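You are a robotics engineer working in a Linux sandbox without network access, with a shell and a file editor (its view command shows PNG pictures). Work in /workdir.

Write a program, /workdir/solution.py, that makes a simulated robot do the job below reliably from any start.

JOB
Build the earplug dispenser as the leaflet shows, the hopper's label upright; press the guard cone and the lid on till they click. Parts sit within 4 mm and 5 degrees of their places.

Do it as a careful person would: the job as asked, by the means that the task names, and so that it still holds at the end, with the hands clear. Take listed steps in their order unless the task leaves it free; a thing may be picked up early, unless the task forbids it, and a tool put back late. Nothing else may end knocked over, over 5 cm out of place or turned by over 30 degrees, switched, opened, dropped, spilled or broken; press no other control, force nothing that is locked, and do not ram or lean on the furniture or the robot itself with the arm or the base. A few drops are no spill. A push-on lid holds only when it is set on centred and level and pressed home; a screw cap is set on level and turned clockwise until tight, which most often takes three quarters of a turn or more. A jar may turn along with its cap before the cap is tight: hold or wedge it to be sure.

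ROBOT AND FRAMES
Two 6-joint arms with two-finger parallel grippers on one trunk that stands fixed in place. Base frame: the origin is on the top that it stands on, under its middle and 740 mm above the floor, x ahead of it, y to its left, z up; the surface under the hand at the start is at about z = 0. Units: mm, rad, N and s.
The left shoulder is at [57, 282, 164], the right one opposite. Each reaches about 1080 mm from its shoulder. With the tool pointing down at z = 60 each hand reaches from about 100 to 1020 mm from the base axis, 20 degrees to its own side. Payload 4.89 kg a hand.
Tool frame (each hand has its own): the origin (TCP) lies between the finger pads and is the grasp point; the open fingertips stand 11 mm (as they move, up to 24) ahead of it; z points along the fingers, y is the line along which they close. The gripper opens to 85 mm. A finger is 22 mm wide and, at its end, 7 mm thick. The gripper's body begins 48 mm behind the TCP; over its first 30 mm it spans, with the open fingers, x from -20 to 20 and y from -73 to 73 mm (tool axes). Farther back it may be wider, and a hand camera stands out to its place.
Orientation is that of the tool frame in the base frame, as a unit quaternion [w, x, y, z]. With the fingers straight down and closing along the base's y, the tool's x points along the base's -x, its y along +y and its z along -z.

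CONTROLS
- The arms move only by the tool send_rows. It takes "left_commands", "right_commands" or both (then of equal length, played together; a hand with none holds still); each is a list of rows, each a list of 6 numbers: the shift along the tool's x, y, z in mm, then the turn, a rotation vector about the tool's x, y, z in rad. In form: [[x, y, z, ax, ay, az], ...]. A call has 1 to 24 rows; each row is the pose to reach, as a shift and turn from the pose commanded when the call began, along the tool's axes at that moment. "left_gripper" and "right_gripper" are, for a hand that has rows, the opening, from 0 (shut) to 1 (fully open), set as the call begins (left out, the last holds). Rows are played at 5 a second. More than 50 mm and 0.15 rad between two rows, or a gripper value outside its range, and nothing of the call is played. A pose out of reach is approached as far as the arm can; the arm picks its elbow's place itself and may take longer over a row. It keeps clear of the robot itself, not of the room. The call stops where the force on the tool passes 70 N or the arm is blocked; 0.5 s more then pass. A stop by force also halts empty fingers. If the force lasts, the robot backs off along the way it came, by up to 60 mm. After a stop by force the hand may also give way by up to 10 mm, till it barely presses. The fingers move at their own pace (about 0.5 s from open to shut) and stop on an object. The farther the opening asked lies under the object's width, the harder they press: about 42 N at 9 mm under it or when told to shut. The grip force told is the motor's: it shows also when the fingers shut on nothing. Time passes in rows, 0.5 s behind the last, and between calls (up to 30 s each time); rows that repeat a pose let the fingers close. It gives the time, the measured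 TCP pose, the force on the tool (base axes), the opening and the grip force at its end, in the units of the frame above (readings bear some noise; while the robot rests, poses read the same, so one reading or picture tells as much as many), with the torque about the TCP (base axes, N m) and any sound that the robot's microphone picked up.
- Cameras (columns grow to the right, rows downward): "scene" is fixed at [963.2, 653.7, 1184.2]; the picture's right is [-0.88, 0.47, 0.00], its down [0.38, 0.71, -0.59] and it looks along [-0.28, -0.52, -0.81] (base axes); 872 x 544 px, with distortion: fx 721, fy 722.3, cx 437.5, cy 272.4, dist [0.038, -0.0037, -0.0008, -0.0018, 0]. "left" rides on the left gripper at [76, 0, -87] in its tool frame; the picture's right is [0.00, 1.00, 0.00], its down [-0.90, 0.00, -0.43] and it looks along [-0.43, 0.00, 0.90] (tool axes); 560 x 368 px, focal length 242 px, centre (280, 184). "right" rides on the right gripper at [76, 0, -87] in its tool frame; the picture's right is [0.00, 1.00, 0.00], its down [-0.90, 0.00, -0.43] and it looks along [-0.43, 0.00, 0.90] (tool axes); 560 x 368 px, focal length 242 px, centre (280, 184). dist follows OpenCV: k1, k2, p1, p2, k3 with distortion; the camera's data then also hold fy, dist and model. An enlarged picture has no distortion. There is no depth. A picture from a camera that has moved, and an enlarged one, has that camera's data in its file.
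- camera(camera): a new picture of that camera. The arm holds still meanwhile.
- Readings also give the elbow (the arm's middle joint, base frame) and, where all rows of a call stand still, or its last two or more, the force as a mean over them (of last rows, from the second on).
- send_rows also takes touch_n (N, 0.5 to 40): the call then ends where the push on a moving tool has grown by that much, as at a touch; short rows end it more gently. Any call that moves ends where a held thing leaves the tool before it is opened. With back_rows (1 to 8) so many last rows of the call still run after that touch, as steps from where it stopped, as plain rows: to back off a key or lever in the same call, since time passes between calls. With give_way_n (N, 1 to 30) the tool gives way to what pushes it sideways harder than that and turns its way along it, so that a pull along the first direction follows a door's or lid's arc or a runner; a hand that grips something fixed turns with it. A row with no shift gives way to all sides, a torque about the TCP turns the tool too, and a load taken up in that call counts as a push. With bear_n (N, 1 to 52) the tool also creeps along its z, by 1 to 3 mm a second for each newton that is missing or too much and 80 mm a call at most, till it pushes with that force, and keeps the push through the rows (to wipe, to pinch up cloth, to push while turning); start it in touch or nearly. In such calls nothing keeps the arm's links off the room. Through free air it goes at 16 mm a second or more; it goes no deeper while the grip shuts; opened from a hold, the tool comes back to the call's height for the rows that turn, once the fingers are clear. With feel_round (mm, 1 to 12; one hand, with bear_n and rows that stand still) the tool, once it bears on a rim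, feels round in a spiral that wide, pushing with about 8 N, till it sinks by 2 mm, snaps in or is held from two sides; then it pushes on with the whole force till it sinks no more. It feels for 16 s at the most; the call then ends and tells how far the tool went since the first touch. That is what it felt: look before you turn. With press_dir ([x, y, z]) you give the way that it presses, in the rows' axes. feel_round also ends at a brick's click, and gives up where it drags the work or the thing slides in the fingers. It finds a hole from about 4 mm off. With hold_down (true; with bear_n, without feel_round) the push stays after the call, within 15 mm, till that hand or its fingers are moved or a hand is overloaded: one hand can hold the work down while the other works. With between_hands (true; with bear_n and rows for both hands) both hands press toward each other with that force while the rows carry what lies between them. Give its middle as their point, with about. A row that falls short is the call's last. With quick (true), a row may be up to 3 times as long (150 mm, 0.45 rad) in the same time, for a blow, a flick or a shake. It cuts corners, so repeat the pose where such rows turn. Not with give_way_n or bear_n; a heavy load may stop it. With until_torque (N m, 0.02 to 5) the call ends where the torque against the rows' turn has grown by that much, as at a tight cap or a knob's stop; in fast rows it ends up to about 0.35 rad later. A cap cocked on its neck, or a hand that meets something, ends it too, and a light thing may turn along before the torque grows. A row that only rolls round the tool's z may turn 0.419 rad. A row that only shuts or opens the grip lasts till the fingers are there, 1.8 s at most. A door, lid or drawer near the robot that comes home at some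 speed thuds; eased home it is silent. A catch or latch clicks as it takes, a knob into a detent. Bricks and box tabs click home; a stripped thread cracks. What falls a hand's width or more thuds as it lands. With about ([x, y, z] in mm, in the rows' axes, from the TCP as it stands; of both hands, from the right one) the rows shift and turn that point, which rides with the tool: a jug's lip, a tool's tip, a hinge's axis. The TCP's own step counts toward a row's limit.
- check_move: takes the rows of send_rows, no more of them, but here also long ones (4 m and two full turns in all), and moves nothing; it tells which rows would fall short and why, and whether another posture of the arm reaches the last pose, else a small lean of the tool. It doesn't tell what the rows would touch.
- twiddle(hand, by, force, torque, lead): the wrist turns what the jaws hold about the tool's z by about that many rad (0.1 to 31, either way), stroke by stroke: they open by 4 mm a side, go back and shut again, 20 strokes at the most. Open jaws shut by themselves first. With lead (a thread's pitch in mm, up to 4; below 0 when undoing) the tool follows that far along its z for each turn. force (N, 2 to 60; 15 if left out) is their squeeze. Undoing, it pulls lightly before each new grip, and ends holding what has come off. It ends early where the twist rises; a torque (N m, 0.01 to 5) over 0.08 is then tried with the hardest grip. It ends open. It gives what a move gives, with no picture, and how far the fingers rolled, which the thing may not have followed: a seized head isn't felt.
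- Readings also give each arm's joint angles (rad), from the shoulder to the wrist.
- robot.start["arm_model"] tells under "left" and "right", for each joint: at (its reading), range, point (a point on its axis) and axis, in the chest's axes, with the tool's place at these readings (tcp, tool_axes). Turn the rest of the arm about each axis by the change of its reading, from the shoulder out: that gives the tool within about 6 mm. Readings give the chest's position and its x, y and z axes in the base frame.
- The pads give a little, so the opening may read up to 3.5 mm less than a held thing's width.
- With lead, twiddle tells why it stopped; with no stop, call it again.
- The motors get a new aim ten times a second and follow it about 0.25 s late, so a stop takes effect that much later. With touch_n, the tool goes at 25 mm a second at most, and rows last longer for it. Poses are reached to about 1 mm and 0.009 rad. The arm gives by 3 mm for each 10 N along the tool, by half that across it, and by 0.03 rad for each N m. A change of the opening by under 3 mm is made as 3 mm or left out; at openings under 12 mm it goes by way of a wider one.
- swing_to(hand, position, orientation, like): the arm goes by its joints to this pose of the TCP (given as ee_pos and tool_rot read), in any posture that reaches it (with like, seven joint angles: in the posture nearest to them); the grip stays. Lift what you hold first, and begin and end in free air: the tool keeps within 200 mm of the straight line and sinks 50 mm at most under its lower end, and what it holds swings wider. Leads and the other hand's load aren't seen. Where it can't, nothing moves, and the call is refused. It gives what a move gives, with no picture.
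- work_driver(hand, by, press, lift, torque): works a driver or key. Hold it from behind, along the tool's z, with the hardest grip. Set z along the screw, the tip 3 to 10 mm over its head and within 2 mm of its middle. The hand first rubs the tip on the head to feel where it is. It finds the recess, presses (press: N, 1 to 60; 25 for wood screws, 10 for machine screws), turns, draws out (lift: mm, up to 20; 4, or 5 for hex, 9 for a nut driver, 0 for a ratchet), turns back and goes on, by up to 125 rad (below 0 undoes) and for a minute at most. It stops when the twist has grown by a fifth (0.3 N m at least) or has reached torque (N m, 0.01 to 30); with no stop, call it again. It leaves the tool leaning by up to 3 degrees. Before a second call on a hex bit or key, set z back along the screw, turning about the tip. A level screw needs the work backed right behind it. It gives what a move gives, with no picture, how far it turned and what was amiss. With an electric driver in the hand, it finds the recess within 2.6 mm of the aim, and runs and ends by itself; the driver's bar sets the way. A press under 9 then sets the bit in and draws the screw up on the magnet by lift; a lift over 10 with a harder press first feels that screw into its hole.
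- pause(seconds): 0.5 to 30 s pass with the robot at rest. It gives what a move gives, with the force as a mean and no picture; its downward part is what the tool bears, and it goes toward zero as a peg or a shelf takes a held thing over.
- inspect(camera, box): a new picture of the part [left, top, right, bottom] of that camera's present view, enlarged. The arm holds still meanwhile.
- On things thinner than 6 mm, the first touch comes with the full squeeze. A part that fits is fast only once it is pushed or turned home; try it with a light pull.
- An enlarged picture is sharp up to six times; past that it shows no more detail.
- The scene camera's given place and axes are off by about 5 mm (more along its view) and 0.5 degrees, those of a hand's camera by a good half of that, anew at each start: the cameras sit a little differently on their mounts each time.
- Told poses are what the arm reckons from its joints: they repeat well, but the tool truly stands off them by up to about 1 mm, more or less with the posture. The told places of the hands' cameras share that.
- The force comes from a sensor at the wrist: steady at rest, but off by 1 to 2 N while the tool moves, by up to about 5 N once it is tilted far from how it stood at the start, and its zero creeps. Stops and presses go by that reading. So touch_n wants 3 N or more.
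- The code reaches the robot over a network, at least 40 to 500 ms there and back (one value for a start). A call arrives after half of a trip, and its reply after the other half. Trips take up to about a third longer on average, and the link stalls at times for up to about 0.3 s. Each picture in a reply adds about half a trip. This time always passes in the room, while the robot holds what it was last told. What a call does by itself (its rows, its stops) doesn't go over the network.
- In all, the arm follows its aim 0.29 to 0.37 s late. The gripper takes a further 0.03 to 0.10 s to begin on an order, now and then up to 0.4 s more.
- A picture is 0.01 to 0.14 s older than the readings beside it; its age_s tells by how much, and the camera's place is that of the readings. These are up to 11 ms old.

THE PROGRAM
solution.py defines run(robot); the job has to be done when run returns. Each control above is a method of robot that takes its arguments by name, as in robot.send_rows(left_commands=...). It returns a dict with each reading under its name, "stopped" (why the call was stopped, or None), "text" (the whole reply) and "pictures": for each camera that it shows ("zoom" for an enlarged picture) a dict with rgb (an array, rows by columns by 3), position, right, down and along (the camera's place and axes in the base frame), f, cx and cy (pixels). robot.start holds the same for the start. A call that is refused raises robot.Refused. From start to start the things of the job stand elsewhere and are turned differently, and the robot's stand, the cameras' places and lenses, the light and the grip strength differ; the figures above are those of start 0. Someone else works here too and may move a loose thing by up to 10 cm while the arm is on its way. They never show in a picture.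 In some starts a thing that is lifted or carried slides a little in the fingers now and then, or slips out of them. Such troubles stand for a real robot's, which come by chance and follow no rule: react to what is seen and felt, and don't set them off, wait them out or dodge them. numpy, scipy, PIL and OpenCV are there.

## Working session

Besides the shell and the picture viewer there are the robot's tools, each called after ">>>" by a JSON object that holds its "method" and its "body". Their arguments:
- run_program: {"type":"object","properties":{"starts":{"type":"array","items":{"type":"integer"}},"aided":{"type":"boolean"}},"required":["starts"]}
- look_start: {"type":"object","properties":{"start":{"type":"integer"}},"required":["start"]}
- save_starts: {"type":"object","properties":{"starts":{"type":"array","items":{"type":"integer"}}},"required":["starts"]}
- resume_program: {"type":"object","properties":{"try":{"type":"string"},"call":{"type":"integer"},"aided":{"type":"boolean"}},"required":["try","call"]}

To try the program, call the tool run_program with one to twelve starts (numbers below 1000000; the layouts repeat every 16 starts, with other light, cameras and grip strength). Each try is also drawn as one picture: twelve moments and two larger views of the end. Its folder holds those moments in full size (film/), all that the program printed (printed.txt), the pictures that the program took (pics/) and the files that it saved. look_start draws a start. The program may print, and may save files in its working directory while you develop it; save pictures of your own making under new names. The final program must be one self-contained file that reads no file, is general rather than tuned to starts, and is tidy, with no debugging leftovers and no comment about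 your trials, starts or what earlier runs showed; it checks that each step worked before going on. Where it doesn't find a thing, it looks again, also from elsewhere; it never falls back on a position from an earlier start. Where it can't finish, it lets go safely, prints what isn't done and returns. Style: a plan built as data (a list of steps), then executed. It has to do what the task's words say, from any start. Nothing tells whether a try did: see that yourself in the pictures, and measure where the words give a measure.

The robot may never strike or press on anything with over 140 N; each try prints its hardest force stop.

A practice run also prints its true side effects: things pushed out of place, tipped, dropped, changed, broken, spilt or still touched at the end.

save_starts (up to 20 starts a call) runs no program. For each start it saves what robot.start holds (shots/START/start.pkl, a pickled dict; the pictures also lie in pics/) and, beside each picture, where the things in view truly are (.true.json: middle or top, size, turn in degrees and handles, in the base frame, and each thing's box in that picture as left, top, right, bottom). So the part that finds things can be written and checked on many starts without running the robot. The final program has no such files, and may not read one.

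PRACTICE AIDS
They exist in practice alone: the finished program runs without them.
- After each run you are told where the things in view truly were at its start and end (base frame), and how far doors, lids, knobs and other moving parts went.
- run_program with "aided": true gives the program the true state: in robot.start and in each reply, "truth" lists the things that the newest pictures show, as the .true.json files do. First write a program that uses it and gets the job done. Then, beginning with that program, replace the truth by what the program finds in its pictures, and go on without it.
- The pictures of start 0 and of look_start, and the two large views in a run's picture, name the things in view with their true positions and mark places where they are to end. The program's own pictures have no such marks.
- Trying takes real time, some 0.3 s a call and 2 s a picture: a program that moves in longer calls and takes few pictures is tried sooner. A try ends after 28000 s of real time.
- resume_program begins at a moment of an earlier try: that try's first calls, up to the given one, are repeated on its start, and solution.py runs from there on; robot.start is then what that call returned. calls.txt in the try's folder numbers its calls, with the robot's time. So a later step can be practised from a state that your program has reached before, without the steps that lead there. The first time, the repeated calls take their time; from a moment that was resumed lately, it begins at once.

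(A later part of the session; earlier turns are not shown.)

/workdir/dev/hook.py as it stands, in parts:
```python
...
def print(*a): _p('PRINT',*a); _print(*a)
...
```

>>> {"method": "run_program", "body": {"starts": [88,89,90,91,92,93,94,95,96,97,98,99]}}

```text
start 88: the program ran to its end; ended at 515 s after 226 calls; force stops 0; side effects: none; picture: runs/022_start88/film.png
truly, at the start (base frame, mm): dispenser foot middle [545.0, 8.0, 18.0], turned 162.0 degrees; dispenser leg middle [596.0, -345.0, 49.0], turned 76.0 degrees; dispenser leg middle [611.0, -286.0, 49.0], turned 76.0 degrees; dispenser leg middle [625.0, -228.0, 49.0], turned 76.0 degrees; catch dish middle [547.0, -191.0, 16.0], turned 76.0 degrees; wheel housing middle [454.0, -273.0, 32.0], turned 76.0 degrees; metering wheel middle [615.0, 186.0, 18.0], turned 84.0 degrees; clear hopper middle [492.0, 306.0, 52.0], turned 84.0 degrees; guard cone middle [598.0, 299.0, 18.0], turned -95.0 degrees; hopper lid middle [496.0, 197.0, 21.0], turned 84.0 degrees; hopper tray middle [551.0, 248.0, 6.0], turned 84.0 degrees; leg tray middle [532.0, -251.0, 12.0], turned 76.0 degrees; leaflet middle [214.0, 47.0, 133.0], turned 97.0 degrees
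truly, at the end (base frame, mm): dispenser foot middle [545.0, 8.0, 18.0], turned 162.0 degrees; dispenser leg middle [528.0, -45.0, 59.0], turned 58.0 degrees; dispenser leg middle [600.0, 19.0, 59.0], turned 79.0 degrees; dispenser leg middle [508.0, 50.0, 59.0], turned 58.0 degrees; catch dish middle [546.0, 8.0, 26.0], turned 88.0 degrees; wheel housing middle [538.0, 16.0, 116.0], turned 42.0 degrees; metering wheel middle [545.0, 8.0, 118.0], turned 102.0 degrees; clear hopper middle [545.0, 8.0, 166.0], turned 86.0 degrees; guard cone middle [545.0, 8.0, 146.0], turned -103.0 degrees; hopper lid middle [545.0, 8.0, 223.0], turned 86.0 degrees; leg tray middle [532.0, -251.0, 12.0], turned 76.0 degrees; hopper tray middle [551.0, 248.0, 6.0], turned 84.0 degrees; leaflet middle [216.0, 47.0, 133.0], turned 97.0 degrees
The dispenser is built.

start 89: the program ran to its end; ended at 495 s after 224 calls; force stops 0; side effects: none; picture: runs/022_start89/film.png
truly, at the start (base frame, mm): dispenser foot middle [608.0, -22.0, 18.0], turned -166.0 degrees; dispenser leg middle [634.0, -381.0, 49.0], turned 94.0 degrees; dispenser leg middle [630.0, -321.0, 49.0], turned 94.0 degrees; dispenser leg middle [626.0, -262.0, 49.0], turned 94.0 degrees; catch dish middle [540.0, -251.0, 16.0], turned 94.0 degrees; wheel housing middle [477.0, -357.0, 32.0], turned 94.0 degrees; metering wheel middle [584.0, 175.0, 18.0], turned 83.0 degrees; clear hopper middle [462.0, 298.0, 52.0], turned 83.0 degrees; guard cone middle [568.0, 302.0, 18.0], turned 119.0 degrees; hopper lid middle [464.0, 189.0, 21.0], turned 83.0 degrees; leg tray middle [545.0, -312.0, 12.0], turned 94.0 degrees; hopper tray middle [521.0, 238.0, 6.0], turned 83.0 degrees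; leaflet middle [215.0, -15.0, 133.0], turned 98.0 degrees
truly, at the end (base frame, mm): dispenser foot middle [608.0, -22.0, 18.0], turned -166.0 degrees; dispenser leg middle [554.0, -6.0, 59.0], turned 107.0 degrees; dispenser leg middle [648.0, 16.0, 59.0], turned 128.0 degrees; dispenser leg middle [621.0, -77.0, 59.0], turned 97.0 degrees; catch dish middle [608.0, -23.0, 26.0], turned 127.0 degrees; wheel housing middle [598.0, -20.0, 116.0], turned 73.0 degrees; metering wheel middle [608.0, -23.0, 118.0], turned 73.0 degrees; clear hopper middle [608.0, -23.0, 166.0], turned 86.0 degrees; guard cone middle [608.0, -23.0, 146.0], turned 102.0 degrees; hopper lid middle [608.0, -23.0, 223.0], turned 84.0 degrees; leg tray middle [545.0, -312.0, 12.0], turned 94.0 degrees; hopper tray middle [521.0, 238.0, 6.0], turned 83.0 degrees; leaflet middle [215.0, -15.0, 133.0], turned 98.0 degrees
The dispenser is built.

start 90: the program ran to its end; ended at 531 s after 224 calls; force stops 0; side effects: none; picture: runs/022_start90/film.png
truly, at the start (base frame, mm): dispenser foot middle [595.0, -38.0, 18.0], turned 177.0 degrees; dispenser leg middle [605.0, -375.0, 49.0], turned 94.0 degrees; dispenser leg middle [602.0, -315.0, 49.0], turned 94.0 degrees; dispenser leg middle [598.0, -255.0, 49.0], turned 94.0 degrees; catch dish middle [512.0, -243.0, 16.0], turned 94.0 degrees; wheel housing middle [448.0, -349.0, 32.0], turned 94.0 degrees; metering wheel middle [597.0, 158.0, 18.0], turned 79.0 degrees; clear hopper middle [516.0, 306.0, 52.0], turned -141.0 degrees; guard cone middle [618.0, 266.0, 18.0], turned 79.0 degrees; hopper lid middle [479.0, 180.0, 21.0], turned 79.0 degrees; hopper tray middle [539.0, 225.0, 6.0], turned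 79.0 degrees; leg tray middle [516.0, -305.0, 12.0], turned 94.0 degrees
truly, at the end (base frame, mm): dispenser foot middle [595.0, -38.0, 18.0], turned 177.0 degrees; dispenser leg middle [645.0, -12.0, 59.0], turned 101.0 degrees; dispenser leg middle [548.0, -7.0, 59.0], turned 120.0 degrees; dispenser leg middle [592.0, -93.0, 59.0], turned 91.0 degrees; catch dish middle [595.0, -37.0, 26.0], turned 110.0 degrees; wheel housing middle [586.0, -32.0, 116.0], turned 57.0 degrees; metering wheel middle [595.0, -38.0, 118.0], turned 57.0 degrees; clear hopper middle [595.0, -38.0, 166.0], turned -144.0 degrees; guard cone middle [595.0, -38.0, 146.0], turned 76.0 degrees; hopper lid middle [595.0, -38.0, 223.0], turned 76.0 degrees; leg tray middle [516.0, -305.0, 12.0], turned 94.0 degrees; hopper tray middle [539.0, 225.0, 6.0], turned 79.0 degrees; leaflet middle [230.0, -104.0, 133.0], turned 85.0 degrees
The dispenser is built.

start 91: the program ran to its end; ended at 500 s after 223 calls; force stops 0; side effects: none; picture: runs/022_start91/film.png
truly, at the start (base frame, mm): dispenser foot middle [526.0, -32.0, 18.0], turned 141.0 degrees; dispenser leg middle [588.0, -391.0, 49.0], turned 79.0 degrees; dispenser leg middle [600.0, -332.0, 49.0], turned 79.0 degrees; dispenser leg middle [611.0, -273.0, 49.0], turned 79.0 degrees; catch dish middle [531.0, -240.0, 16.0], turned 79.0 degrees; wheel housing middle [442.0, -326.0, 32.0], turned 79.0 degrees; metering wheel middle [598.0, 216.0, 18.0], turned 90.0 degrees; clear hopper middle [463.0, 323.0, 52.0], turned 90.0 degrees; guard cone middle [598.0, 326.0, 18.0], turned 90.0 degrees; hopper lid middle [478.0, 215.0, 21.0], turned 90.0 degrees; leg tray middle [519.0, -301.0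, 12.0], turned 79.0 degrees; hopper tray middle [528.0, 271.0, 6.0], turned 90.0 degrees; leaflet middle [210.0, 22.0, 133.0], turned 91.0 degrees
truly, at the end (base frame, mm): dispenser foot middle [526.0, -32.0, 18.0], turned 141.0 degrees; dispenser leg middle [582.0, -41.0, 59.0], turned 79.0 degrees; dispenser leg middle [506.0, 21.0, 59.0], turned 59.0 degrees; dispenser leg middle [491.0, -75.0, 59.0], turned 79.0 degrees; catch dish middle [526.0, -32.0, 26.0], turned 69.0 degrees; wheel housing middle [523.0, -22.0, 116.0], turned 21.0 degrees; metering wheel middle [526.0, -31.0, 118.0], turned 81.0 degrees; clear hopper middle [526.0, -31.0, 166.0], turned 91.0 degrees; guard cone middle [526.0, -31.0, 146.0], turned 91.0 degrees; hopper lid middle [526.0, -31.0, 223.0], turned 90.0 degrees; leg tray middle [519.0, -301.0, 12.0], turned 79.0 degrees; hopper tray middle [528.0, 271.0, 6.0], turned 90.0 degrees; leaflet middle [210.0, 22.0, 133.0], turned 91.0 degrees
The dispenser is built.

start 92: the program ran to its end; ended at 506 s after 230 calls; force stops 0; side effects: none; picture: runs/022_start92/film.png
truly, at the start (base frame, mm): dispenser foot middle [505.0, 12.0, 18.0], turned -147.0 degrees; dispenser leg middle [620.0, -315.0, 49.0], turned 92.0 degrees; dispenser leg middle [618.0, -255.0, 49.0], turned 92.0 degrees; dispenser leg middle [616.0, -195.0, 49.0], turned 92.0 degrees; catch dish middle [530.0, -181.0, 16.0], turned 92.0 degrees; wheel housing middle [464.0, -286.0, 32.0], turned 92.0 degrees; metering wheel middle [596.0, 247.0, 18.0], turned 95.0 degrees; clear hopper middle [498.0, 355.0, 52.0], turned 104.0 degrees; guard cone middle [600.0, 353.0, 18.0], turned 101.0 degrees; hopper lid middle [477.0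, 236.0, 21.0], turned 95.0 degrees; leg tray middle [533.0, -243.0, 12.0], turned 92.0 degrees; hopper tray middle [522.0, 296.0, 6.0], turned 95.0 degrees; leaflet middle [230.0, -71.0, 133.0], turned 82.0 degrees
truly, at the end (base frame, mm): dispenser foot middle [505.0, 13.0, 18.0], turned -147.0 degrees; dispenser leg middle [536.0, -34.0, 59.0], turned 95.0 degrees; dispenser leg middle [449.0, 10.0, 59.0], turned 125.0 degrees; dispenser leg middle [530.0, 63.0, 59.0], turned 125.0 degrees; catch dish middle [505.0, 13.0, 26.0], turned 84.0 degrees; wheel housing middle [494.0, 12.0, 116.0], turned 93.0 degrees; metering wheel middle [505.0, 13.0, 118.0], turned 93.0 degrees; clear hopper middle [505.0, 13.0, 166.0], turned 105.0 degrees; guard cone middle [505.0, 13.0, 146.0], turned 83.0 degrees; hopper lid middle [505.0, 13.0, 223.0], turned 98.0 degrees; hopper tray middle [522.0, 296.0, 6.0], turned 95.0 degrees; leg tray middle [533.0, -243.0, 12.0], turned 92.0 degrees; leaflet middle [231.0, -70.0, 133.0], turned 82.0 degrees
The dispenser is built.

start 93: the program ran to its end; ended at 513 s after 223 calls; force stops 0; side effects: none; picture: runs/022_start93/film.png
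truly, at the start (base frame, mm): dispenser foot middle [523.0, -95.0, 18.0], turned -108.0 degrees; dispenser leg middle [613.0, -416.0, 49.0], turned 86.0 degrees; dispenser leg middle [617.0, -356.0, 49.0], turned 86.0 degrees; dispenser leg middle [622.0, -296.0, 49.0], turned 86.0 degrees; catch dish middle [538.0, -273.0, 16.0], turned 86.0 degrees; wheel housing middle [460.0, -369.0, 32.0], turned 86.0 degrees; metering wheel middle [590.0, 140.0, 18.0], turned 99.0 degrees; clear hopper middle [491.0, 254.0, 52.0], turned -172.0 degrees; guard cone middle [574.0, 249.0, 18.0], turned 99.0 degrees; hopper lid middle [472.0, 121.0, 21.0], turned 99.0 degrees; hopper tray middle [513.0, 184.0, 6.0], turned 99.0 degrees; leg tray middle [534.0, -335.0, 12.0], turned 86.0 degrees; leaflet middle [199.0, -21.0, 133.0], turned 79.0 degrees
truly, at the end (base frame, mm): dispenser foot middle [523.0, -95.0, 18.0], turned -108.0 degrees; dispenser leg middle [576.0, -112.0, 59.0], turned 87.0 degrees; dispenser leg middle [511.0, -40.0, 59.0], turned 58.0 degrees; dispenser leg middle [481.0, -132.0, 59.0], turned 88.0 degrees; catch dish middle [523.0, -95.0, 26.0], turned 67.0 degrees; wheel housing middle [515.0, -102.0, 116.0], turned 132.0 degrees; metering wheel middle [523.0, -95.0, 118.0], turned 73.0 degrees; clear hopper middle [523.0, -95.0, 166.0], turned -170.0 degrees; guard cone middle [523.0, -95.0, 146.0], turned 141.0 degrees; hopper lid middle [523.0, -95.0, 223.0], turned 100.0 degrees; leg tray middle [534.0, -335.0, 12.0], turned 86.0 degrees; hopper tray middle [513.0, 184.0, 6.0], turned 99.0 degrees; leaflet middle [216.0, -20.0, 133.0], turned 83.0 degrees
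The dispenser is built.

start 94: the program ran to its end; ended at 508 s after 223 calls; force stops 0; side effects: none; picture: runs/022_start94/film.png
truly, at the start (base frame, mm): dispenser foot middle [513.0, -45.0, 18.0], turned -147.0 degrees; dispenser leg middle [651.0, -380.0, 49.0], turned 90.0 degrees; dispenser leg middle [652.0, -320.0, 49.0], turned 90.0 degrees; dispenser leg middle [652.0, -260.0, 49.0], turned 90.0 degrees; catch dish middle [567.0, -243.0, 16.0], turned 90.0 degrees; wheel housing middle [496.0, -344.0, 32.0], turned 90.0 degrees; metering wheel middle [593.0, 181.0, 18.0], turned 89.0 degrees; clear hopper middle [477.0, 310.0, 52.0], turned -92.0 degrees; guard cone middle [595.0, 291.0, 18.0], turned 89.0 degrees; hopper lid middle [473.0, 183.0, 21.0], turned 89.0 degrees; hopper tray middle [524.0, 238.0, 6.0], turned 89.0 degrees; leg tray middle [567.0, -305.0, 12.0], turned 90.0 degrees
truly, at the end (base frame, mm): dispenser foot middle [513.0, -45.0, 18.0], turned -147.0 degrees; dispenser leg middle [543.0, -91.0, 59.0], turned 93.0 degrees; dispenser leg middle [457.0, -48.0, 59.0], turned 122.0 degrees; dispenser leg middle [538.0, 5.0, 59.0], turned 63.0 degrees; catch dish middle [512.0, -45.0, 26.0], turned 82.0 degrees; wheel housing middle [502.0, -45.0, 116.0], turned 93.0 degrees; metering wheel middle [512.0, -45.0, 118.0], turned 93.0 degrees; clear hopper middle [512.0, -45.0, 166.0], turned -89.0 degrees; guard cone middle [513.0, -45.0, 146.0], turned 92.0 degrees; hopper lid middle [512.0, -45.0, 223.0], turned 89.0 degrees; hopper tray middle [524.0, 238.0, 6.0], turned 89.0 degrees; leg tray middle [567.0, -305.0, 12.0], turned 90.0 degrees; leaflet middle [237.0, -30.0, 133.0], turned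 97.0 degrees
The dispenser is built.

start 95: the program ran to its end; ended at 490 s after 221 calls; force stops 0; side effects: none; picture: runs/022_start95/film.png
truly, at the start (base frame, mm): dispenser foot middle [630.0, -6.0, 18.0], turned -61.0 degrees; dispenser leg middle [614.0, -331.0, 49.0], turned 105.0 degrees; dispenser leg middle [598.0, -273.0, 49.0], turned 105.0 degrees; dispenser leg middle [583.0, -215.0, 49.0], turned 105.0 degrees; catch dish middle [496.0, -220.0, 16.0], turned 105.0 degrees; wheel housing middle [455.0, -337.0, 32.0], turned 105.0 degrees; metering wheel middle [615.0, 256.0, 18.0], turned 104.0 degrees; clear hopper middle [469.0, 341.0, 52.0], turned 140.0 degrees; guard cone middle [561.0, 390.0, 18.0], turned 99.0 degrees; hopper lid middle [499.0, 225.0, 21.0], turned 104.0 degrees; hopper tray middle [533.0, 292.0, 6.0], turned 104.0 degrees; leg tray middle [512.0, -280.0, 12.0], turned 105.0 degrees; leaflet middle [204.0, -33.0, 133.0], turned 84.0 degrees
truly, at the end (base frame, mm): dispenser foot middle [630.0, -6.0, 18.0], turned -61.0 degrees; dispenser leg middle [582.0, 23.0, 59.0], turned 123.0 degrees; dispenser leg middle [628.0, -62.0, 59.0], turned 123.0 degrees; dispenser leg middle [679.0, 21.0, 59.0], turned 103.0 degrees; catch dish middle [629.0, -6.0, 26.0], turned 113.0 degrees; wheel housing middle [621.0, -1.0, 116.0], turned 59.0 degrees; metering wheel middle [630.0, -6.0, 118.0], turned 119.0 degrees; clear hopper middle [630.0, -6.0, 166.0], turned 138.0 degrees; guard cone middle [630.0, -6.0, 146.0], turned 98.0 degrees; hopper lid middle [630.0, -6.0, 223.0], turned 102.0 degrees; leg tray middle [512.0, -280.0, 12.0], turned 105.0 degrees; hopper tray middle [533.0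, 292.0, 6.0], turned 104.0 degrees; leaflet middle [209.0, -32.0, 133.0], turned 85.0 degrees
The dispenser is built.

start 96: the program ran to its end; ended at 576 s after 222 calls; force stops 0; side effects: none; picture: runs/022_start96/film.png
truly, at the start (base frame, mm): dispenser foot middle [502.0, -23.0, 18.0], turned -25.0 degrees; dispenser leg middle [567.0, -385.0, 49.0], turned 95.0 degrees; dispenser leg middle [562.0, -325.0, 49.0], turned 95.0 degrees; dispenser leg middle [556.0, -266.0, 49.0], turned 95.0 degrees; catch dish middle [470.0, -257.0, 16.0], turned 95.0 degrees; wheel housing middle [409.0, -365.0, 32.0], turned 95.0 degrees; metering wheel middle [545.0, 206.0, 18.0], turned 87.0 degrees; clear hopper middle [441.0, 334.0, 52.0], turned -44.0 degrees; guard cone middle [551.0, 315.0, 18.0], turned 87.0 degrees; hopper lid middle [426.0, 211.0, 21.0], turned 87.0 degrees; leg tray middle [476.0, -318.0, 12.0], turned 95.0 degrees; hopper tray middle [478.0, 264.0, 6.0], turned 87.0 degrees; leaflet middle [189.0, -82.0, 133.0], turned 87.0 degrees
truly, at the end (base frame, mm): dispenser foot middle [502.0, -23.0, 18.0], turned -25.0 degrees; dispenser leg middle [447.0, -28.0, 59.0], turned 100.0 degrees; dispenser leg middle [527.0, 27.0, 59.0], turned 130.0 degrees; dispenser leg middle [534.0, -69.0, 59.0], turned 100.0 degrees; catch dish middle [503.0, -24.0, 26.0], turned 90.0 degrees; wheel housing middle [492.0, -24.0, 116.0], turned 94.0 degrees; metering wheel middle [503.0, -23.0, 118.0], turned 94.0 degrees; clear hopper middle [503.0, -23.0, 166.0], turned -39.0 degrees; guard cone middle [503.0, -23.0, 146.0], turned 91.0 degrees; hopper lid middle [503.0, -23.0, 223.0], turned 91.0 degrees; leg tray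 middle [476.0, -318.0, 12.0], turned 95.0 degrees; hopper tray middle [478.0, 264.0, 6.0], turned 87.0 degrees; leaflet middle [207.0, -90.0, 133.0], turned 92.0 degrees
The dispenser is built.

start 97: the program ran to its end; ended at 493 s after 223 calls; force stops 0; side effects: none; picture: runs/022_start97/film.png
truly, at the start (base frame, mm): dispenser foot middle [628.0, -88.0, 18.0], turned 41.0 degrees; dispenser leg middle [597.0, -468.0, 49.0], turned 79.0 degrees; dispenser leg middle [608.0, -409.0, 49.0], turned 79.0 degrees; dispenser leg middle [619.0, -350.0, 49.0], turned 79.0 degrees; catch dish middle [539.0, -317.0, 16.0], turned 79.0 degrees; wheel housing middle [451.0, -404.0, 32.0], turned 79.0 degrees; metering wheel middle [621.0, 146.0, 18.0], turned 90.0 degrees; clear hopper middle [487.0, 254.0, 52.0], turned 90.0 degrees; guard cone middle [586.0, 256.0, 18.0], turned 63.0 degrees; hopper lid middle [501.0, 146.0, 21.0], turned 90.0 degrees; hopper tray middle [552.0, 202.0, 6.0], turned 90.0 degrees; leg tray middle [527.0, -378.0, 12.0], turned 79.0 degrees; leaflet middle [216.0, -62.0, 133.0], turned 80.0 degrees
truly, at the end (base frame, mm): dispenser foot middle [628.0, -88.0, 18.0], turned 41.0 degrees; dispenser leg middle [683.0, -77.0, 59.0], turned 80.0 degrees; dispenser leg middle [609.0, -141.0, 59.0], turned 59.0 degrees; dispenser leg middle [592.0, -45.0, 59.0], turned 52.0 degrees; catch dish middle [629.0, -88.0, 26.0], turned 89.0 degrees; wheel housing middle [622.0, -80.0, 116.0], turned 40.0 degrees; metering wheel middle [628.0, -88.0, 118.0], turned 101.0 degrees; clear hopper middle [628.0, -88.0, 166.0], turned 90.0 degrees; guard cone middle [628.0, -88.0, 146.0], turned 34.0 degrees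; hopper lid middle [628.0, -88.0, 223.0], turned 90.0 degrees; leg tray middle [527.0, -378.0, 12.0], turned 79.0 degrees; hopper tray middle [552.0, 202.0, 6.0], turned 90.0 degrees; leaflet middle [244.0, -75.0, 133.0], turned 88.0 degrees
The dispenser is built.

start 98: the program ran to its end; ended at 497 s after 223 calls; force stops 0; side effects: none; picture: runs/022_start98/film.png
truly, at the start (base frame, mm): dispenser foot middle [573.0, -3.0, 18.0], turned 70.0 degrees; dispenser leg middle [599.0, -386.0, 49.0], turned 97.0 degrees; dispenser leg middle [592.0, -326.0, 49.0], turned 97.0 degrees; dispenser leg middle [584.0, -267.0, 49.0], turned 97.0 degrees; catch dish middle [497.0, -261.0, 16.0], turned 97.0 degrees; wheel housing middle [441.0, -371.0, 32.0], turned 97.0 degrees; metering wheel middle [585.0, 188.0, 18.0], turned 80.0 degrees; clear hopper middle [499.0, 334.0, 52.0], turned 18.0 degrees; guard cone middle [604.0, 296.0, 18.0], turned 80.0 degrees; hopper lid middle [467.0, 208.0, 21.0], turned 80.0 degrees; hopper tray middle [526.0, 255.0, 6.0], turned 80.0 degrees; leg tray middle [505.0, -323.0, 12.0], turned 97.0 degrees; leaflet middle [222.0, -94.0, 133.0], turned 90.0 degrees
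truly, at the end (base frame, mm): dispenser foot middle [573.0, -3.0, 18.0], turned 70.0 degrees; dispenser leg middle [520.0, 16.0, 59.0], turned 97.0 degrees; dispenser leg middle [616.0, 33.0, 59.0], turned 127.0 degrees; dispenser leg middle [582.0, -58.0, 59.0], turned 98.0 degrees; catch dish middle [573.0, -4.0, 26.0], turned 57.0 degrees; wheel housing middle [563.0, 0.0, 116.0], turned 70.0 degrees; metering wheel middle [573.0, -4.0, 118.0], turned 70.0 degrees; clear hopper middle [573.0, -3.0, 166.0], turned 18.0 degrees; guard cone middle [573.0, -3.0, 146.0], turned 79.0 degrees; hopper lid middle [573.0, -3.0, 223.0], turned 79.0 degrees; leg tray middle [505.0, -323.0, 12.0], turned 97.0 degrees; hopper tray middle [526.0, 255.0, 6.0], turned 80.0 degrees; leaflet middle [222.0, -94.0, 133.0], turned 90.0 degrees
The dispenser is built.

start 99: the program ran to its end; ended at 534 s after 222 calls; force stops 0; side effects: none; picture: runs/022_start99/film.png
truly, at the start (base frame, mm): dispenser foot middle [534.0, -94.0, 18.0], turned -120.0 degrees; dispenser leg middle [613.0, -438.0, 49.0], turned 93.0 degrees; dispenser leg middle [609.0, -378.0, 49.0], turned 93.0 degrees; dispenser leg middle [606.0, -318.0, 49.0], turned 93.0 degrees; catch dish middle [521.0, -305.0, 16.0], turned 93.0 degrees; wheel housing middle [456.0, -411.0, 32.0], turned 93.0 degrees; metering wheel middle [576.0, 110.0, 18.0], turned 69.0 degrees; clear hopper middle [489.0, 259.0, 52.0], turned 69.0 degrees; guard cone middle [592.0, 209.0, 18.0], turned -106.0 degrees; hopper lid middle [464.0, 153.0, 21.0], turned 69.0 degrees; hopper tray middle [531.0, 187.0, 6.0], turned 69.0 degrees; leaflet middle [195.0, -71.0, 133.0], turned 80.0 degrees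; leg tray middle [524.0, -367.0, 12.0], turned 93.0 degrees
truly, at the end (base frame, mm): dispenser foot middle [534.0, -94.0, 18.0], turned -120.0 degrees; dispenser leg middle [485.0, -122.0, 59.0], turned 94.0 degrees; dispenser leg middle [533.0, -38.0, 59.0], turned 63.0 degrees; dispenser leg middle [582.0, -121.0, 59.0], turned 95.0 degrees; catch dish middle [534.0, -94.0, 26.0], turned 113.0 degrees; wheel housing middle [525.0, -99.0, 116.0], turned 120.0 degrees; metering wheel middle [533.0, -93.0, 118.0], turned 60.0 degrees; clear hopper middle [534.0, -94.0, 166.0], turned 69.0 degrees; guard cone middle [534.0, -94.0, 146.0], turned -106.0 degrees; hopper lid middle [534.0, -94.0, 223.0], turned 69.0 degrees; leg tray middle [524.0, -367.0, 12.0], turned 93.0 degrees; hopper tray middle [531.0, 187.0, 6.0], turned 69.0 degrees; leaflet middle [230.0, -87.0, 133.0], turned 90.0 degrees
The dispenser is built.
```

```bash
cd /workdir && cp solution.py dev/solution_v2_verified.txt && cat dev/clear.py; grep -h "leant" runs/02[0]_start*/trace.txt runs/019_start*/trace.txt runs/018_start*/trace.txt | cut -c1-260 | head -20; grep -c leant runs/0{18,19,20}_start*/trace.txt | grep -v ":0"; ls runs/022_start95; ls runs/022_start95/film; grep -n -i "leant" runs/022_start*/calls.txt | head
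```

```text
import numpy as np, json, pickle
from scipy.spatial.transform import Rotation as Rot
def ik(h,p):
    s=1 if h=='right' else -1
    d=np.array([p[0]-60,s*p[1]+420]); L=np.hypot(*d); q1=np.arctan2(d[1],d[0])-np.arcsin(133/L)
    r=np.sqrt(L*L-133**2)-100; z=p[2]+242-164; D=np.hypot(r,z)
    q2=np.arctan2(r,z)-np.arccos((425**2+D*D-392**2)/(2*425*D))
    u=np.array([np.cos(q1),np.sin(q1),0]); n=np.array([-np.sin(q1),np.cos(q1),0])
    a=np.array([60,-420,164])+138*n; b=a+425*(np.sin(q2)*u+[0,0,np.cos(q2)])
    a[1]*=s; b[1]*=s
    return q1,q2,a,b
def clear(h,p,lf):
    q1,q2,a,b=ik(h,p); y=np.radians(lf[2]); u=np.array([np.cos(y),np.sin(y),0]); n=np.array([np.sin(y),-np.cos(y),0])
    E=np.array([lf[0],lf[1],265])-38*n+np.linspace(-210,210,43)[:,None]*u
    A=a+np.linspace(0,1,44)[:,None]*(b-a)
    return np.linalg.norm(E[:,None]-A[None],axis=2).min()-55
print(ik('right',[522.6,-204,293.6])[:2], ik('left',[660.8,273.7,250.3])[:2])
for i in range(16):
    T=json.load(open(f'shots/{i}/pics/000_scene.true.json'))['things']; d={t['name']:t for t in T}
    if i==14: lf=(237,-30,97)
    elif 'leaflet' not in d: continue
    else: lf=(*d['leaflet']['centre'][:2],d['leaflet']['yaw'])
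    f=np.array(d['dispenser foot']['centre'],float); l=np.array(d['dispenser leg']['centre'],float)
    print(i,lf,f[:2],'R dish',round(clear('right',[*f[:2],40],lf)),'R leg',round(clear('right',[f[0]+56,f[1],95],lf)),'R legpick',round(clear('right',[*l[:2],85],lf)),'R look',round(clear('right',[f[0]+60,f[1],200],lf)),'L wheel',round(clear('left',[*f[:2],130],lf)),'L look',round(clear('left',[f[0]+60,f[1],200],lf)),'Lpick',round(clear('left',[*d['metering wheel']['centre'][:2],35],lf)))
print()
def worst(h,p,tilt):
    t=np.radians(tilt); s=1 if h=='right' else -1
    q=np.array([p[0]-242*np.sin(t),p[1],p[2]-242*(1-np.cos(t))])
    return min(clear(h,q,(187,s*cy,90+s*dy)) for cy in(-105,-70,-30) for dy in (-11,11))-2
for nm,p in (('leg',(652,-260,80)),('leg',(613,-438,80)),('leg',(634,-380,80)),('leg',(590,-173,80)),('dish',(567,-243,25)),('dishplace',(630,-90,40)),('legplace',(686,-90,90)),('housing',(630,-90,140)),('wheel',(620,-250,38)),('cone',(600,-350,38)),('hopper',(516,-306,100)),('look',(650,-300,200)),('look',(650,-300,300))):
    print(nm,p,[round(worst('right',p,t)) for t in (0,10,15,20,25,30,35)])
  296 #103       ! send_rows the right upper arm leant on something, up to 12 N
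  298 #104       ! send_rows the right upper arm leant on something, up to 12 N
  300 #105       ! send_rows the right upper arm leant on something, up to 12 N
  302 #106       ! send_rows the right upper arm leant on something, up to 10 N
  233 #105       ! send_rows the right upper arm leant on something, up to 18 N
  234 #106       ! send_rows the right upper arm leant on something, up to 17 N
  236 #107       ! send_rows the right upper arm leant on something, up to 16 N
  237 #108       ! send_rows the right upper arm leant on something, up to 15 N
runs/018_start63/trace.txt:4
runs/020_start79/trace.txt:4
calls.txt
film
film.png
pics
printed.txt
solution.py
00_0s.png
01_44s.png
02_81s.png
03_104s.png
04_128s.png
05_157s.png
06_202s.png
07_238s.png
08_283s.png
09_333s.png
10_419s.png
11_490s.png
```

View /workdir/runs/022_start99/film.png

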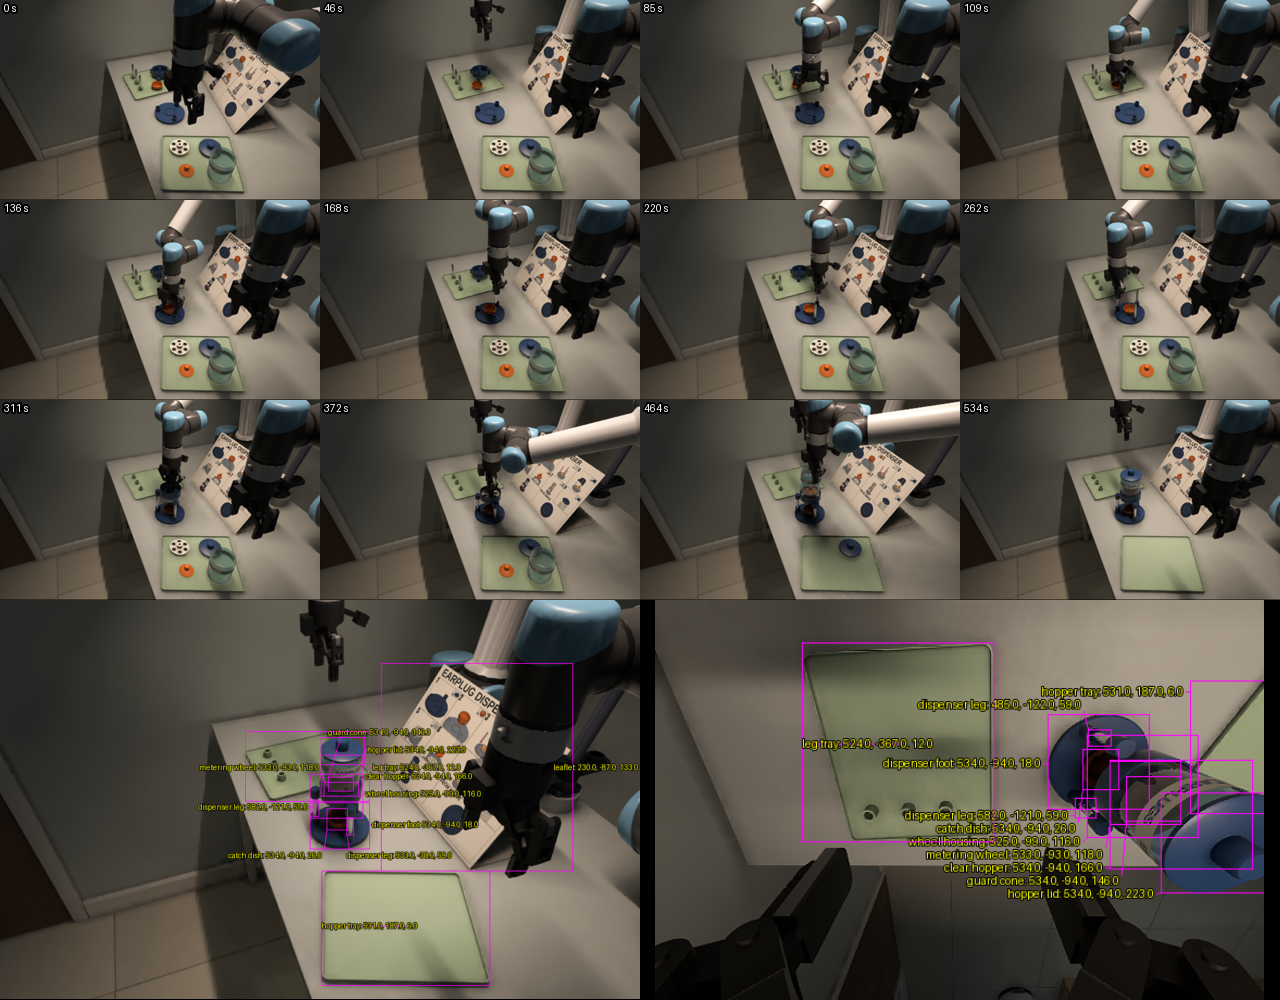

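```bash
cd /workdir && python3 -c "
import pickle,pprint
s=pickle.load(open('shots/3/start.pkl','rb'))
print(s.keys())
pprint.pprint(s['arm_model'],width=170,compact=True)
print(s['text'][:1500])
"; grep -l -i "swing_to\|check_move" runs/*/calls.txt | head
```

```text
dict_keys(['stopped', 'text', 'clock', 'left_ee_pos', 'left_tool_rot', 'left_contact_force', 'left_torque', 'left_opening', 'left_grip_force', 'left_joint angles', 'left_elbow', 'right_ee_pos', 'right_tool_rot', 'right_contact_force', 'right_torque', 'right_opening', 'right_grip_force', 'right_joint angles', 'right_elbow', 'chest position', 'chest axes', 'pictures', 'arm_model'])
{'left': {'at': [0.23387, 0.08482, 0.0, 1.6907, 1.77657, 1.56957, 0.23457],
          'axis': [[0.0, 0.0, -1.0], [0.2318, 0.9728, 0.0], [0.0, 0.0, 0.0], [0.2318, 0.9728, 0.0], [-0.2318, -0.9728, 0.0], [0.9728, -0.2318, 0.0012],
                   [-0.0009, 0.0014, 1.0]],
          'point': [[60.0, 420.0, 0.0], [28.0, 285.8, 0.0], [28.0, 285.8, 0.0], [93.4, 404.9, 423.5], [466.8, 315.9, 343.9], [437.3, 192.4, 343.9],
                    [534.7, 169.0, 244.0]],
          'range': [[-2.96706, 2.96706], [-1.65806, 1.95477], [0.0, 0.0], [0.03491, 2.86234], [-1.15192, 4.76475], [-2.96706, 2.96706], [-3.05433, 3.05433]],
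          'slides': [False, False, False, False, False, False, False],
          'tcp': [534.8, 168.8, 101.9],
          'tool_axes': [[-1.0, -0.0007, -0.0009], [-0.0007, 1.0, -0.0014], [0.0009, -0.0014, -1.0]]},
 'right': {'at': [0.18134, -0.53372, 0.0, 2.11167, 1.57708, 1.57062, 0.18151],
           'axis': [[0.0, 0.0, 1.0], [-0.1804, 0.9836, 0.0], [0.0, 0.0, 0.0], [-0.1804, 0.9836, 0.0], [0.1804, -0.9836, 0.0], [-0.9836, -0.1804, 0.0009],
                    [-0.001, 0.0, -1.0]],
           'point': [[60.0, -420.0, 0.0], [35.1, -284.3, 0.0], [35.1, -284.3, 0.0], [-153.9, -452.1, 365.9], [231.6, -381.4, 363.1], [208.7, -256.5, 363.1],
                     [307.0, -238.4, 263.0]],
           'range': [[-2.96706, 2.96706], [-1.65806, 1.95477], [0.0, 0.0], [0.03491, 2.86234], [-1.15192, 4.76475], [-2.96706, 2.96706], [-3.05433, 3.05433]],
           'slides': [False, False, False, False, False, False, False],
           'tcp': [306.9, -238.4, 121.0],
           'tool_axes': [[-1.0, 0.0001, 0.001], [0.0001, 1.0, 0.0], [-0.001, 0.0, -1.0]]}}
clock: 0.0
left_ee_pos: [534.9, 168.8, 265.9]
left_tool_rot: [0.001, 0.0, 1.0, -0.001]
left_contact_force: [0.0, 0.0, 0.0]
left_torque: [0.0, 0.0, 0.0]
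left_opening: 85.1
left_grip_force: 0.0
left_joint angles: [0.234, 0.086, 0.0, 1.691, 1.777, 1.569, 0.234]
left_elbow: [92.9, 405.0, 587.8]
right_ee_pos: [306.8, -238.3, 284.9]
right_tool_rot: [-0.001, 0.0, 1.0, 0.0]
right_contact_force: [0.0, 0.0, 0.0]
right_torque: [0.0, 0.0, 0.0]
right_opening: 85.1
right_grip_force: 0.1
right_joint angles: [0.182, -0.534, 0.0, 2.112, 1.578, 1.571, 0.182]
right_elbow: [-153.9, -451.9, 530.0]
chest position: [-0.0, -0.1, 164.1]
chest axes: [[1.0, 0.0, 0.0], [0.0, 1.0, 0.0], [0.0, 0.0, 1.0]]
```

```bash
cd /workdir && python3 - <<'P'
from PIL import Image
ims=[Image.open(f).convert('RGB') for f in ['runs/022_start95/film/06_202s.png','runs/022_start95/film/11_490s.png','shots/4/pics/000_scene.png','shots/9/pics/000_scene.png']]
print([i.size for i in ims])
import numpy as np
ims=[np.asarray(i.resize((700,437))) for i in ims]
a=np.vstack([np.hstack(ims[:2]),np.hstack(ims[2:])]); Image.fromarray((255*(a/255.)**.7).astype('u1')).save('view/a.png')
P
```

```text
[(640, 400), (640, 400), (872, 544), (872, 544)]
```

View /workdir/view/a.png

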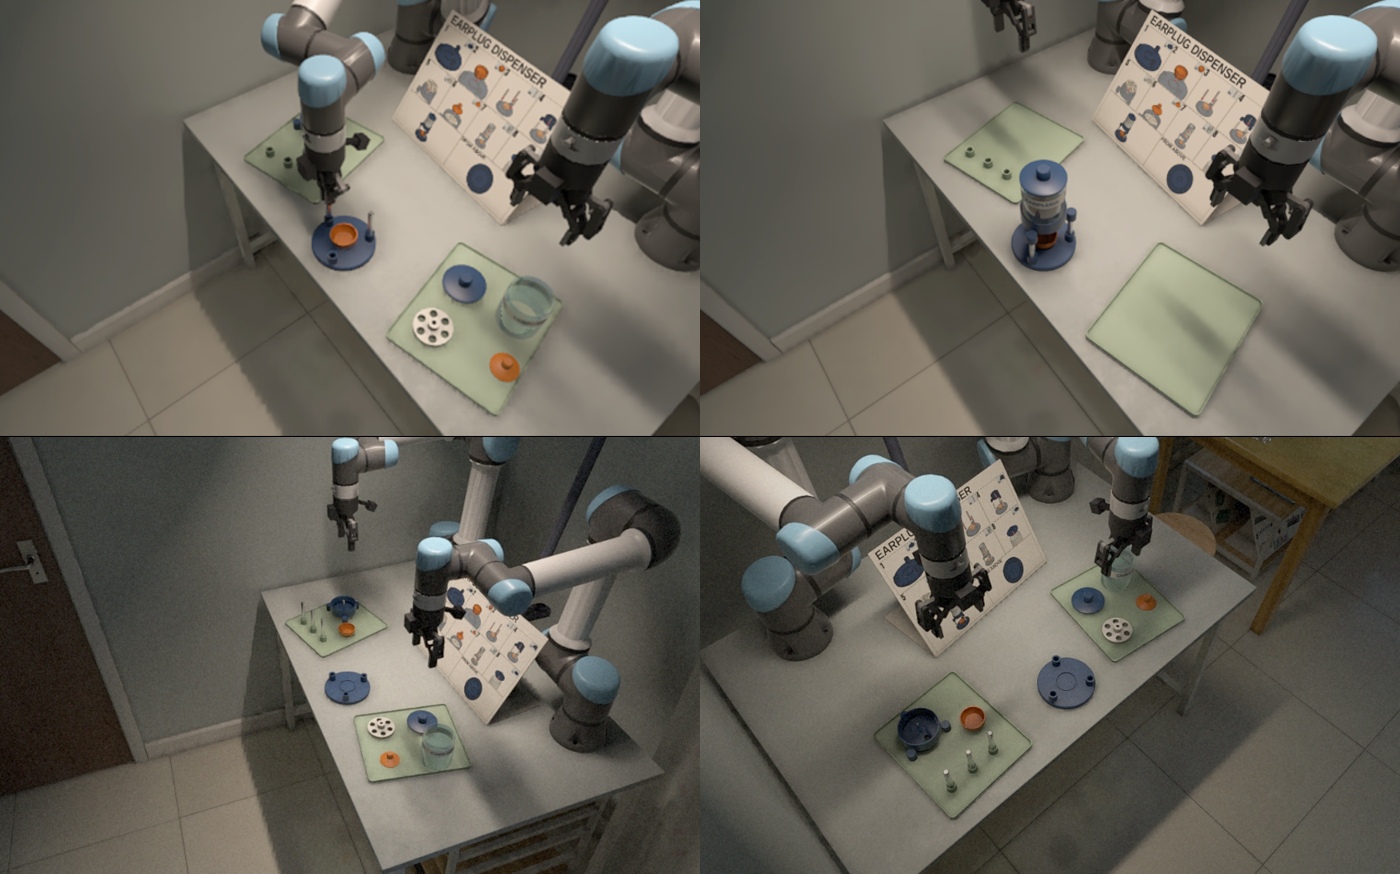

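```bash
cd /workdir && python3 dev/clear.py; python3 dev/clear2.py; head -c 1500 runs/022_start99/calls.txt
```

```text
(np.float64(0.1732932193981669), np.float64(0.01074473493723993)) (np.float64(0.022079590583296255), np.float64(0.2862701933296913))
0 (189.0, -82.0, 87.0) [502. -23.] R dish 41 R leg 34 R legpick 5 R look 46 L wheel 137 L look 125 Lpick 113
1 (216.0, -62.0, 80.0) [628. -88.] R dish -1 R leg -9 R legpick -15 R look 2 L wheel 88 L look 60 Lpick 105
3 (195.0, -71.0, 80.0) [534. -94.] R dish 8 R leg 2 R legpick -31 R look 15 L wheel 123 L look 106 Lpick 111
4 (206.0, 94.0, 95.0) [604.  29.] R dish 97 R leg 89 R legpick 132 R look 103 L wheel 35 L look 21 Lpick 8
5 (219.0, 49.0, 91.0) [505. -35.] R dish 112 R leg 107 R legpick 92 R look 124 L wheel 91 L look 79 Lpick 39
6 (189.0, 37.0, 99.0) [471.  70.] R dish 106 R leg 99 R legpick 89 R look 117 L wheel 53 L look 43 Lpick -7
7 (213.0, -100.0, 80.0) [523. -30.] R dish 37 R leg 30 R legpick -7 R look 41 L wheel 170 L look 156 Lpick 142
8 (214.0, 47.0, 97.0) [545.   8.] R dish 103 R leg 95 R legpick 98 R look 113 L wheel 54 L look 42 Lpick 5
9 (215.0, -15.0, 98.0) [608. -22.] R dish 63 R leg 53 R legpick 62 R look 67 L wheel 51 L look 36 Lpick 51
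10 (224.0, -101.0, 83.0) [595. -38.] R dish 32 R leg 24 R legpick 18 R look 36 L wheel 138 L look 120 Lpick 140
11 (210.0, 22.0, 91.0) [526. -32.] R dish 84 R leg 78 R legpick 66 R look 94 L wheel 80 L look 66 Lpick 30
12 (230.0, -71.0, 82.0) [505.  12.] R dish 62 R leg 54 R legpick 22 R look 66 L wheel 173 L look 160 Lpick 124
13 (199.0, -21.0, 79.0) [523. -95.] R dish 29 R leg 25 R legpick 11 R look 38 L wheel 112 L look 95 Lpick 80
14 (237, -30, 97) [513. -45.] R dish 114 R leg 107 R legpick 64 R look 124 L wheel 110 L look 96 Lpick 74

leg (652, -260, 80) [-44, -36, -33, -30, -27, -25, -24]
leg (613, -438, 80) [-40, -45, -47, -48, -48, -48, -47]
leg (634, -380, 80) [-48, -51, -50, -49, -49, -48, -48]
leg (590, -173, 80) [-20, -10, -5, -1, 3, 6, 8]
dish (567, -243, 25) [-35, -27, -24, -21, -19, -18, -18]
dishplace (630, -90, 40) [-31, -20, -15, -11, -7, -5, -3]
legplace (686, -90, 90) [-39, -27, -22, -17, -13, -9, -6]
housing (630, -90, 140) [-15, -3, 3, 8, 12, 17, 20]
wheel (620, -250, 38) [-43, -36, -33, -30, -28, -27, -26]
cone (600, -350, 38) [-53, -51, -49, -48, -47, -46, -47]
hopper (516, -306, 100) [-21, -13, -10, -7, -4, -2, -1]
look (650, -300, 200) [-36, -27, -23, -19, -16, -13, -11]
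look (650, -300, 300) [-31, -22, -17, -13, -9, -5, -2]
(np.float64(0.32141070663087723), np.float64(0.6712421895712226))
3 (613, -438, 80) vertical -31
   tilt 15 [(0, -31), (-30, -35), (-60, -37), (-90, -38), (-120, -38), (-180, -27), (90, -18), (45, -23)]
   tilt 30 [(0, -26), (-30, -36), (-60, -38), (-90, -39), (-120, -42), (-180, -19), (90, -2), (45, -8)]
   tilt 45 [(0, -10), (-30, -36), (-60, -42), (-90, -41), (-120, -45), (-180, -7), (90, 13), (45, 10)]
3 (606, -318, 80) vertical -34
   tilt 15 [(0, -30), (-30, -25), (-60, -24), (-90, -27), (-120, -33), (-180, -41), (90, -38), (45, -36)]
   tilt 30 [(0, -33), (-30, -21), (-60, -16), (-90, -22), (-120, -36), (-180, -40), (90, -30), (45, -34)]
   tilt 45 [(0, -41), (-30, -28), (-60, -15), (-90, -21), (-120, -44), (-180, -27), (90, -15), (45, -20)]
3 dish (521, -305, 25) vertical -27
   tilt 15 [(0, -26), (-30, -19), (-60, -15), (-90, -17), (-120, -23), (-180, -35), (90, -36), (45, -34)]
   tilt 30 [(0, -36), (-30, -20), (-60, -8), (-90, -11), (-120, -24), (-180, -44), (90, -30), (45, -32)]
   tilt 45 [(0, -37), (-30, -32), (-60, -9), (-90, -10), (-120, -31), (-180, -39), (90, -13), (45, -6)]
3 hous (466, -411, 50) vertical -34
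   tilt 15 [(0, -34), (-30, -31), (-60, -26), (-90, -25), (-120, -28), (-180, -35), (90, -28), (45, -31)]
   tilt 30 [(0, -26), (-30, -33), (-60, -20), (-90, -16), (-120, -25), (-180, -34), (90, -10), (45, -12)]
   tilt 45 [(0, 17), (-30, -35), (-60, -24), (-90, -13), (-120, -28), (-180, -28), (90, 12), (45, 18)]
1 (597, -468, 80) vertical -18
   tilt 15 [(0, -17), (-30, -19), (-60, -20), (-90, -21), (-120, -22), (-180, -18), (90, -10), (45, -13)]
   tilt 30 [(0, -14), (-30, -20), (-60, -19), (-90, -20), (-120, -25), (-180, -15), (90, 3), (45, -1)]
   tilt 45 [(0, 0), (-30, -22), (-60, -23), (-90, -21), (-120, -30), (-180, -7), (90, 18), (45, 16)]
1 place (680, -88, 90) vertical -10
   tilt 15 [(0, 3), (-30, 4), (-60, 0), (-90, -9), (-120, -19), (-180, -31), (90, -16), (45, -5)]
   tilt 30 [(0, 8), (-30, 12), (-60, 6), (-90, -12), (-120, -37), (-180, -54), (90, -24), (45, -8)]
   tilt 45 [(0, 3), (-30, 13), (-60, 8), (-90, -22), (-120, -44), (-180, -17), (90, -32), (45, -22)]
6 wheel (577, -286, 35) vertical -9
   tilt 15 [(0, -8), (-30, -6), (-60, -6), (-90, -8), (-120, -11), (-180, -12), (90, -8), (45, -8)]
   tilt 30 [(0, -11), (-30, -7), (-60, -4), (-90, -8), (-120, -17), (-180, -13), (90, 0), (45, -4)]
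   tilt 45 [(0, -13), (-30, -18), (-60, -8), (-90, -13), (-120, -27), (-180, -8), (90, 12), (45, 12)]
6 cone (520, -385, 35) vertical -5
   tilt 15 [(0, -4), (-30, -6), (-60, -6), (-90, -7), (-120, -8), (-180, -5), (90, 3), (45, 1)]
   tilt 30 [(0, 1), (-30, -8), (-60, -6), (-90, -6), (-120, -10), (-180, -3), (90, 17), (45, 16)]
   tilt 45 [(0, 22), (-30, -11), (-60, -12), (-90, -8), (-120, -15), (-180, 3), (90, 34), (45, 41)]
1 2.9 s send_rows
2 3.1 s camera
3 18.4 s send_rows
4 18.7 s camera
5 34.9 s send_rows
6 35.1 s camera
7 45.6 s send_rows
8 50.0 s send_rows
9 50.2 s inspect
10 56.1 s send_rows
11 58.1 s send_rows
12 58.4 s inspect
13 66.5 s send_rows
14 66.7 s inspect
15 70.7 s send_rows
16 75.2 s send_rows
17 78.5 s send_rows
18 78.7 s inspect
19 85.1 s send_rows
20 85.3 s inspect
21 93.3 s send_rows
22 93.5 s inspect
23 96.9 s send_rows
24 101.4 s send_rows
25 101.8 s inspect
26 103.5 s send_rows
27 109.3 s send_rows
28 109.5 s inspect
29 111.7 s send_rows
30 113.8 s send_rows
31 114.0 s inspect
32 118.0 s send_rows
33 120.8 s send_rows
34 124.9 s send_rows
35 125.1 s inspect
36 127.3 s inspect
37 130.8 s send_rows
38 131.0 s inspect
39 135.9 s send_rows
40 137.6 s send_rows
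41 139.3 s send_rows
42 140.9 s send_rows
43 142.6 s send_rows
44 142.8 s inspect
45 145.1 s send_rows
46 148.8 s send_rows
47 149.1 s inspect
48 152.7 s send_rows
49 157.6 s send_rows
50 157.8 s inspect
51 160.2 s send_rows
52 162.3 s send_rows
53 162.6 s inspect
54 165.0 s send_rows
55 168.4 s send_rows
56 171.7 s send_rows
57 171.9 s inspect
58 172.6 s inspect
59 175.9 s send_rows
60 176.2 s inspect
61 182.0 s send_rows
62 183.7 s send_rows
63 185.5 s send_rows
64 187.0 s send_rows
65 188.7 s send_rows
66 188.9 s inspect
67 190.4 s send_rows
68 194.7 s send_rows
69 194.9 s inspect
70 196.7 s send_rows
71 201.6 s send_rows
72 201.9 s inspect
73 204.0 s send_rows
74 206.1 s send_rows
75 206.3 s inspect
76 208.8 s sen
```

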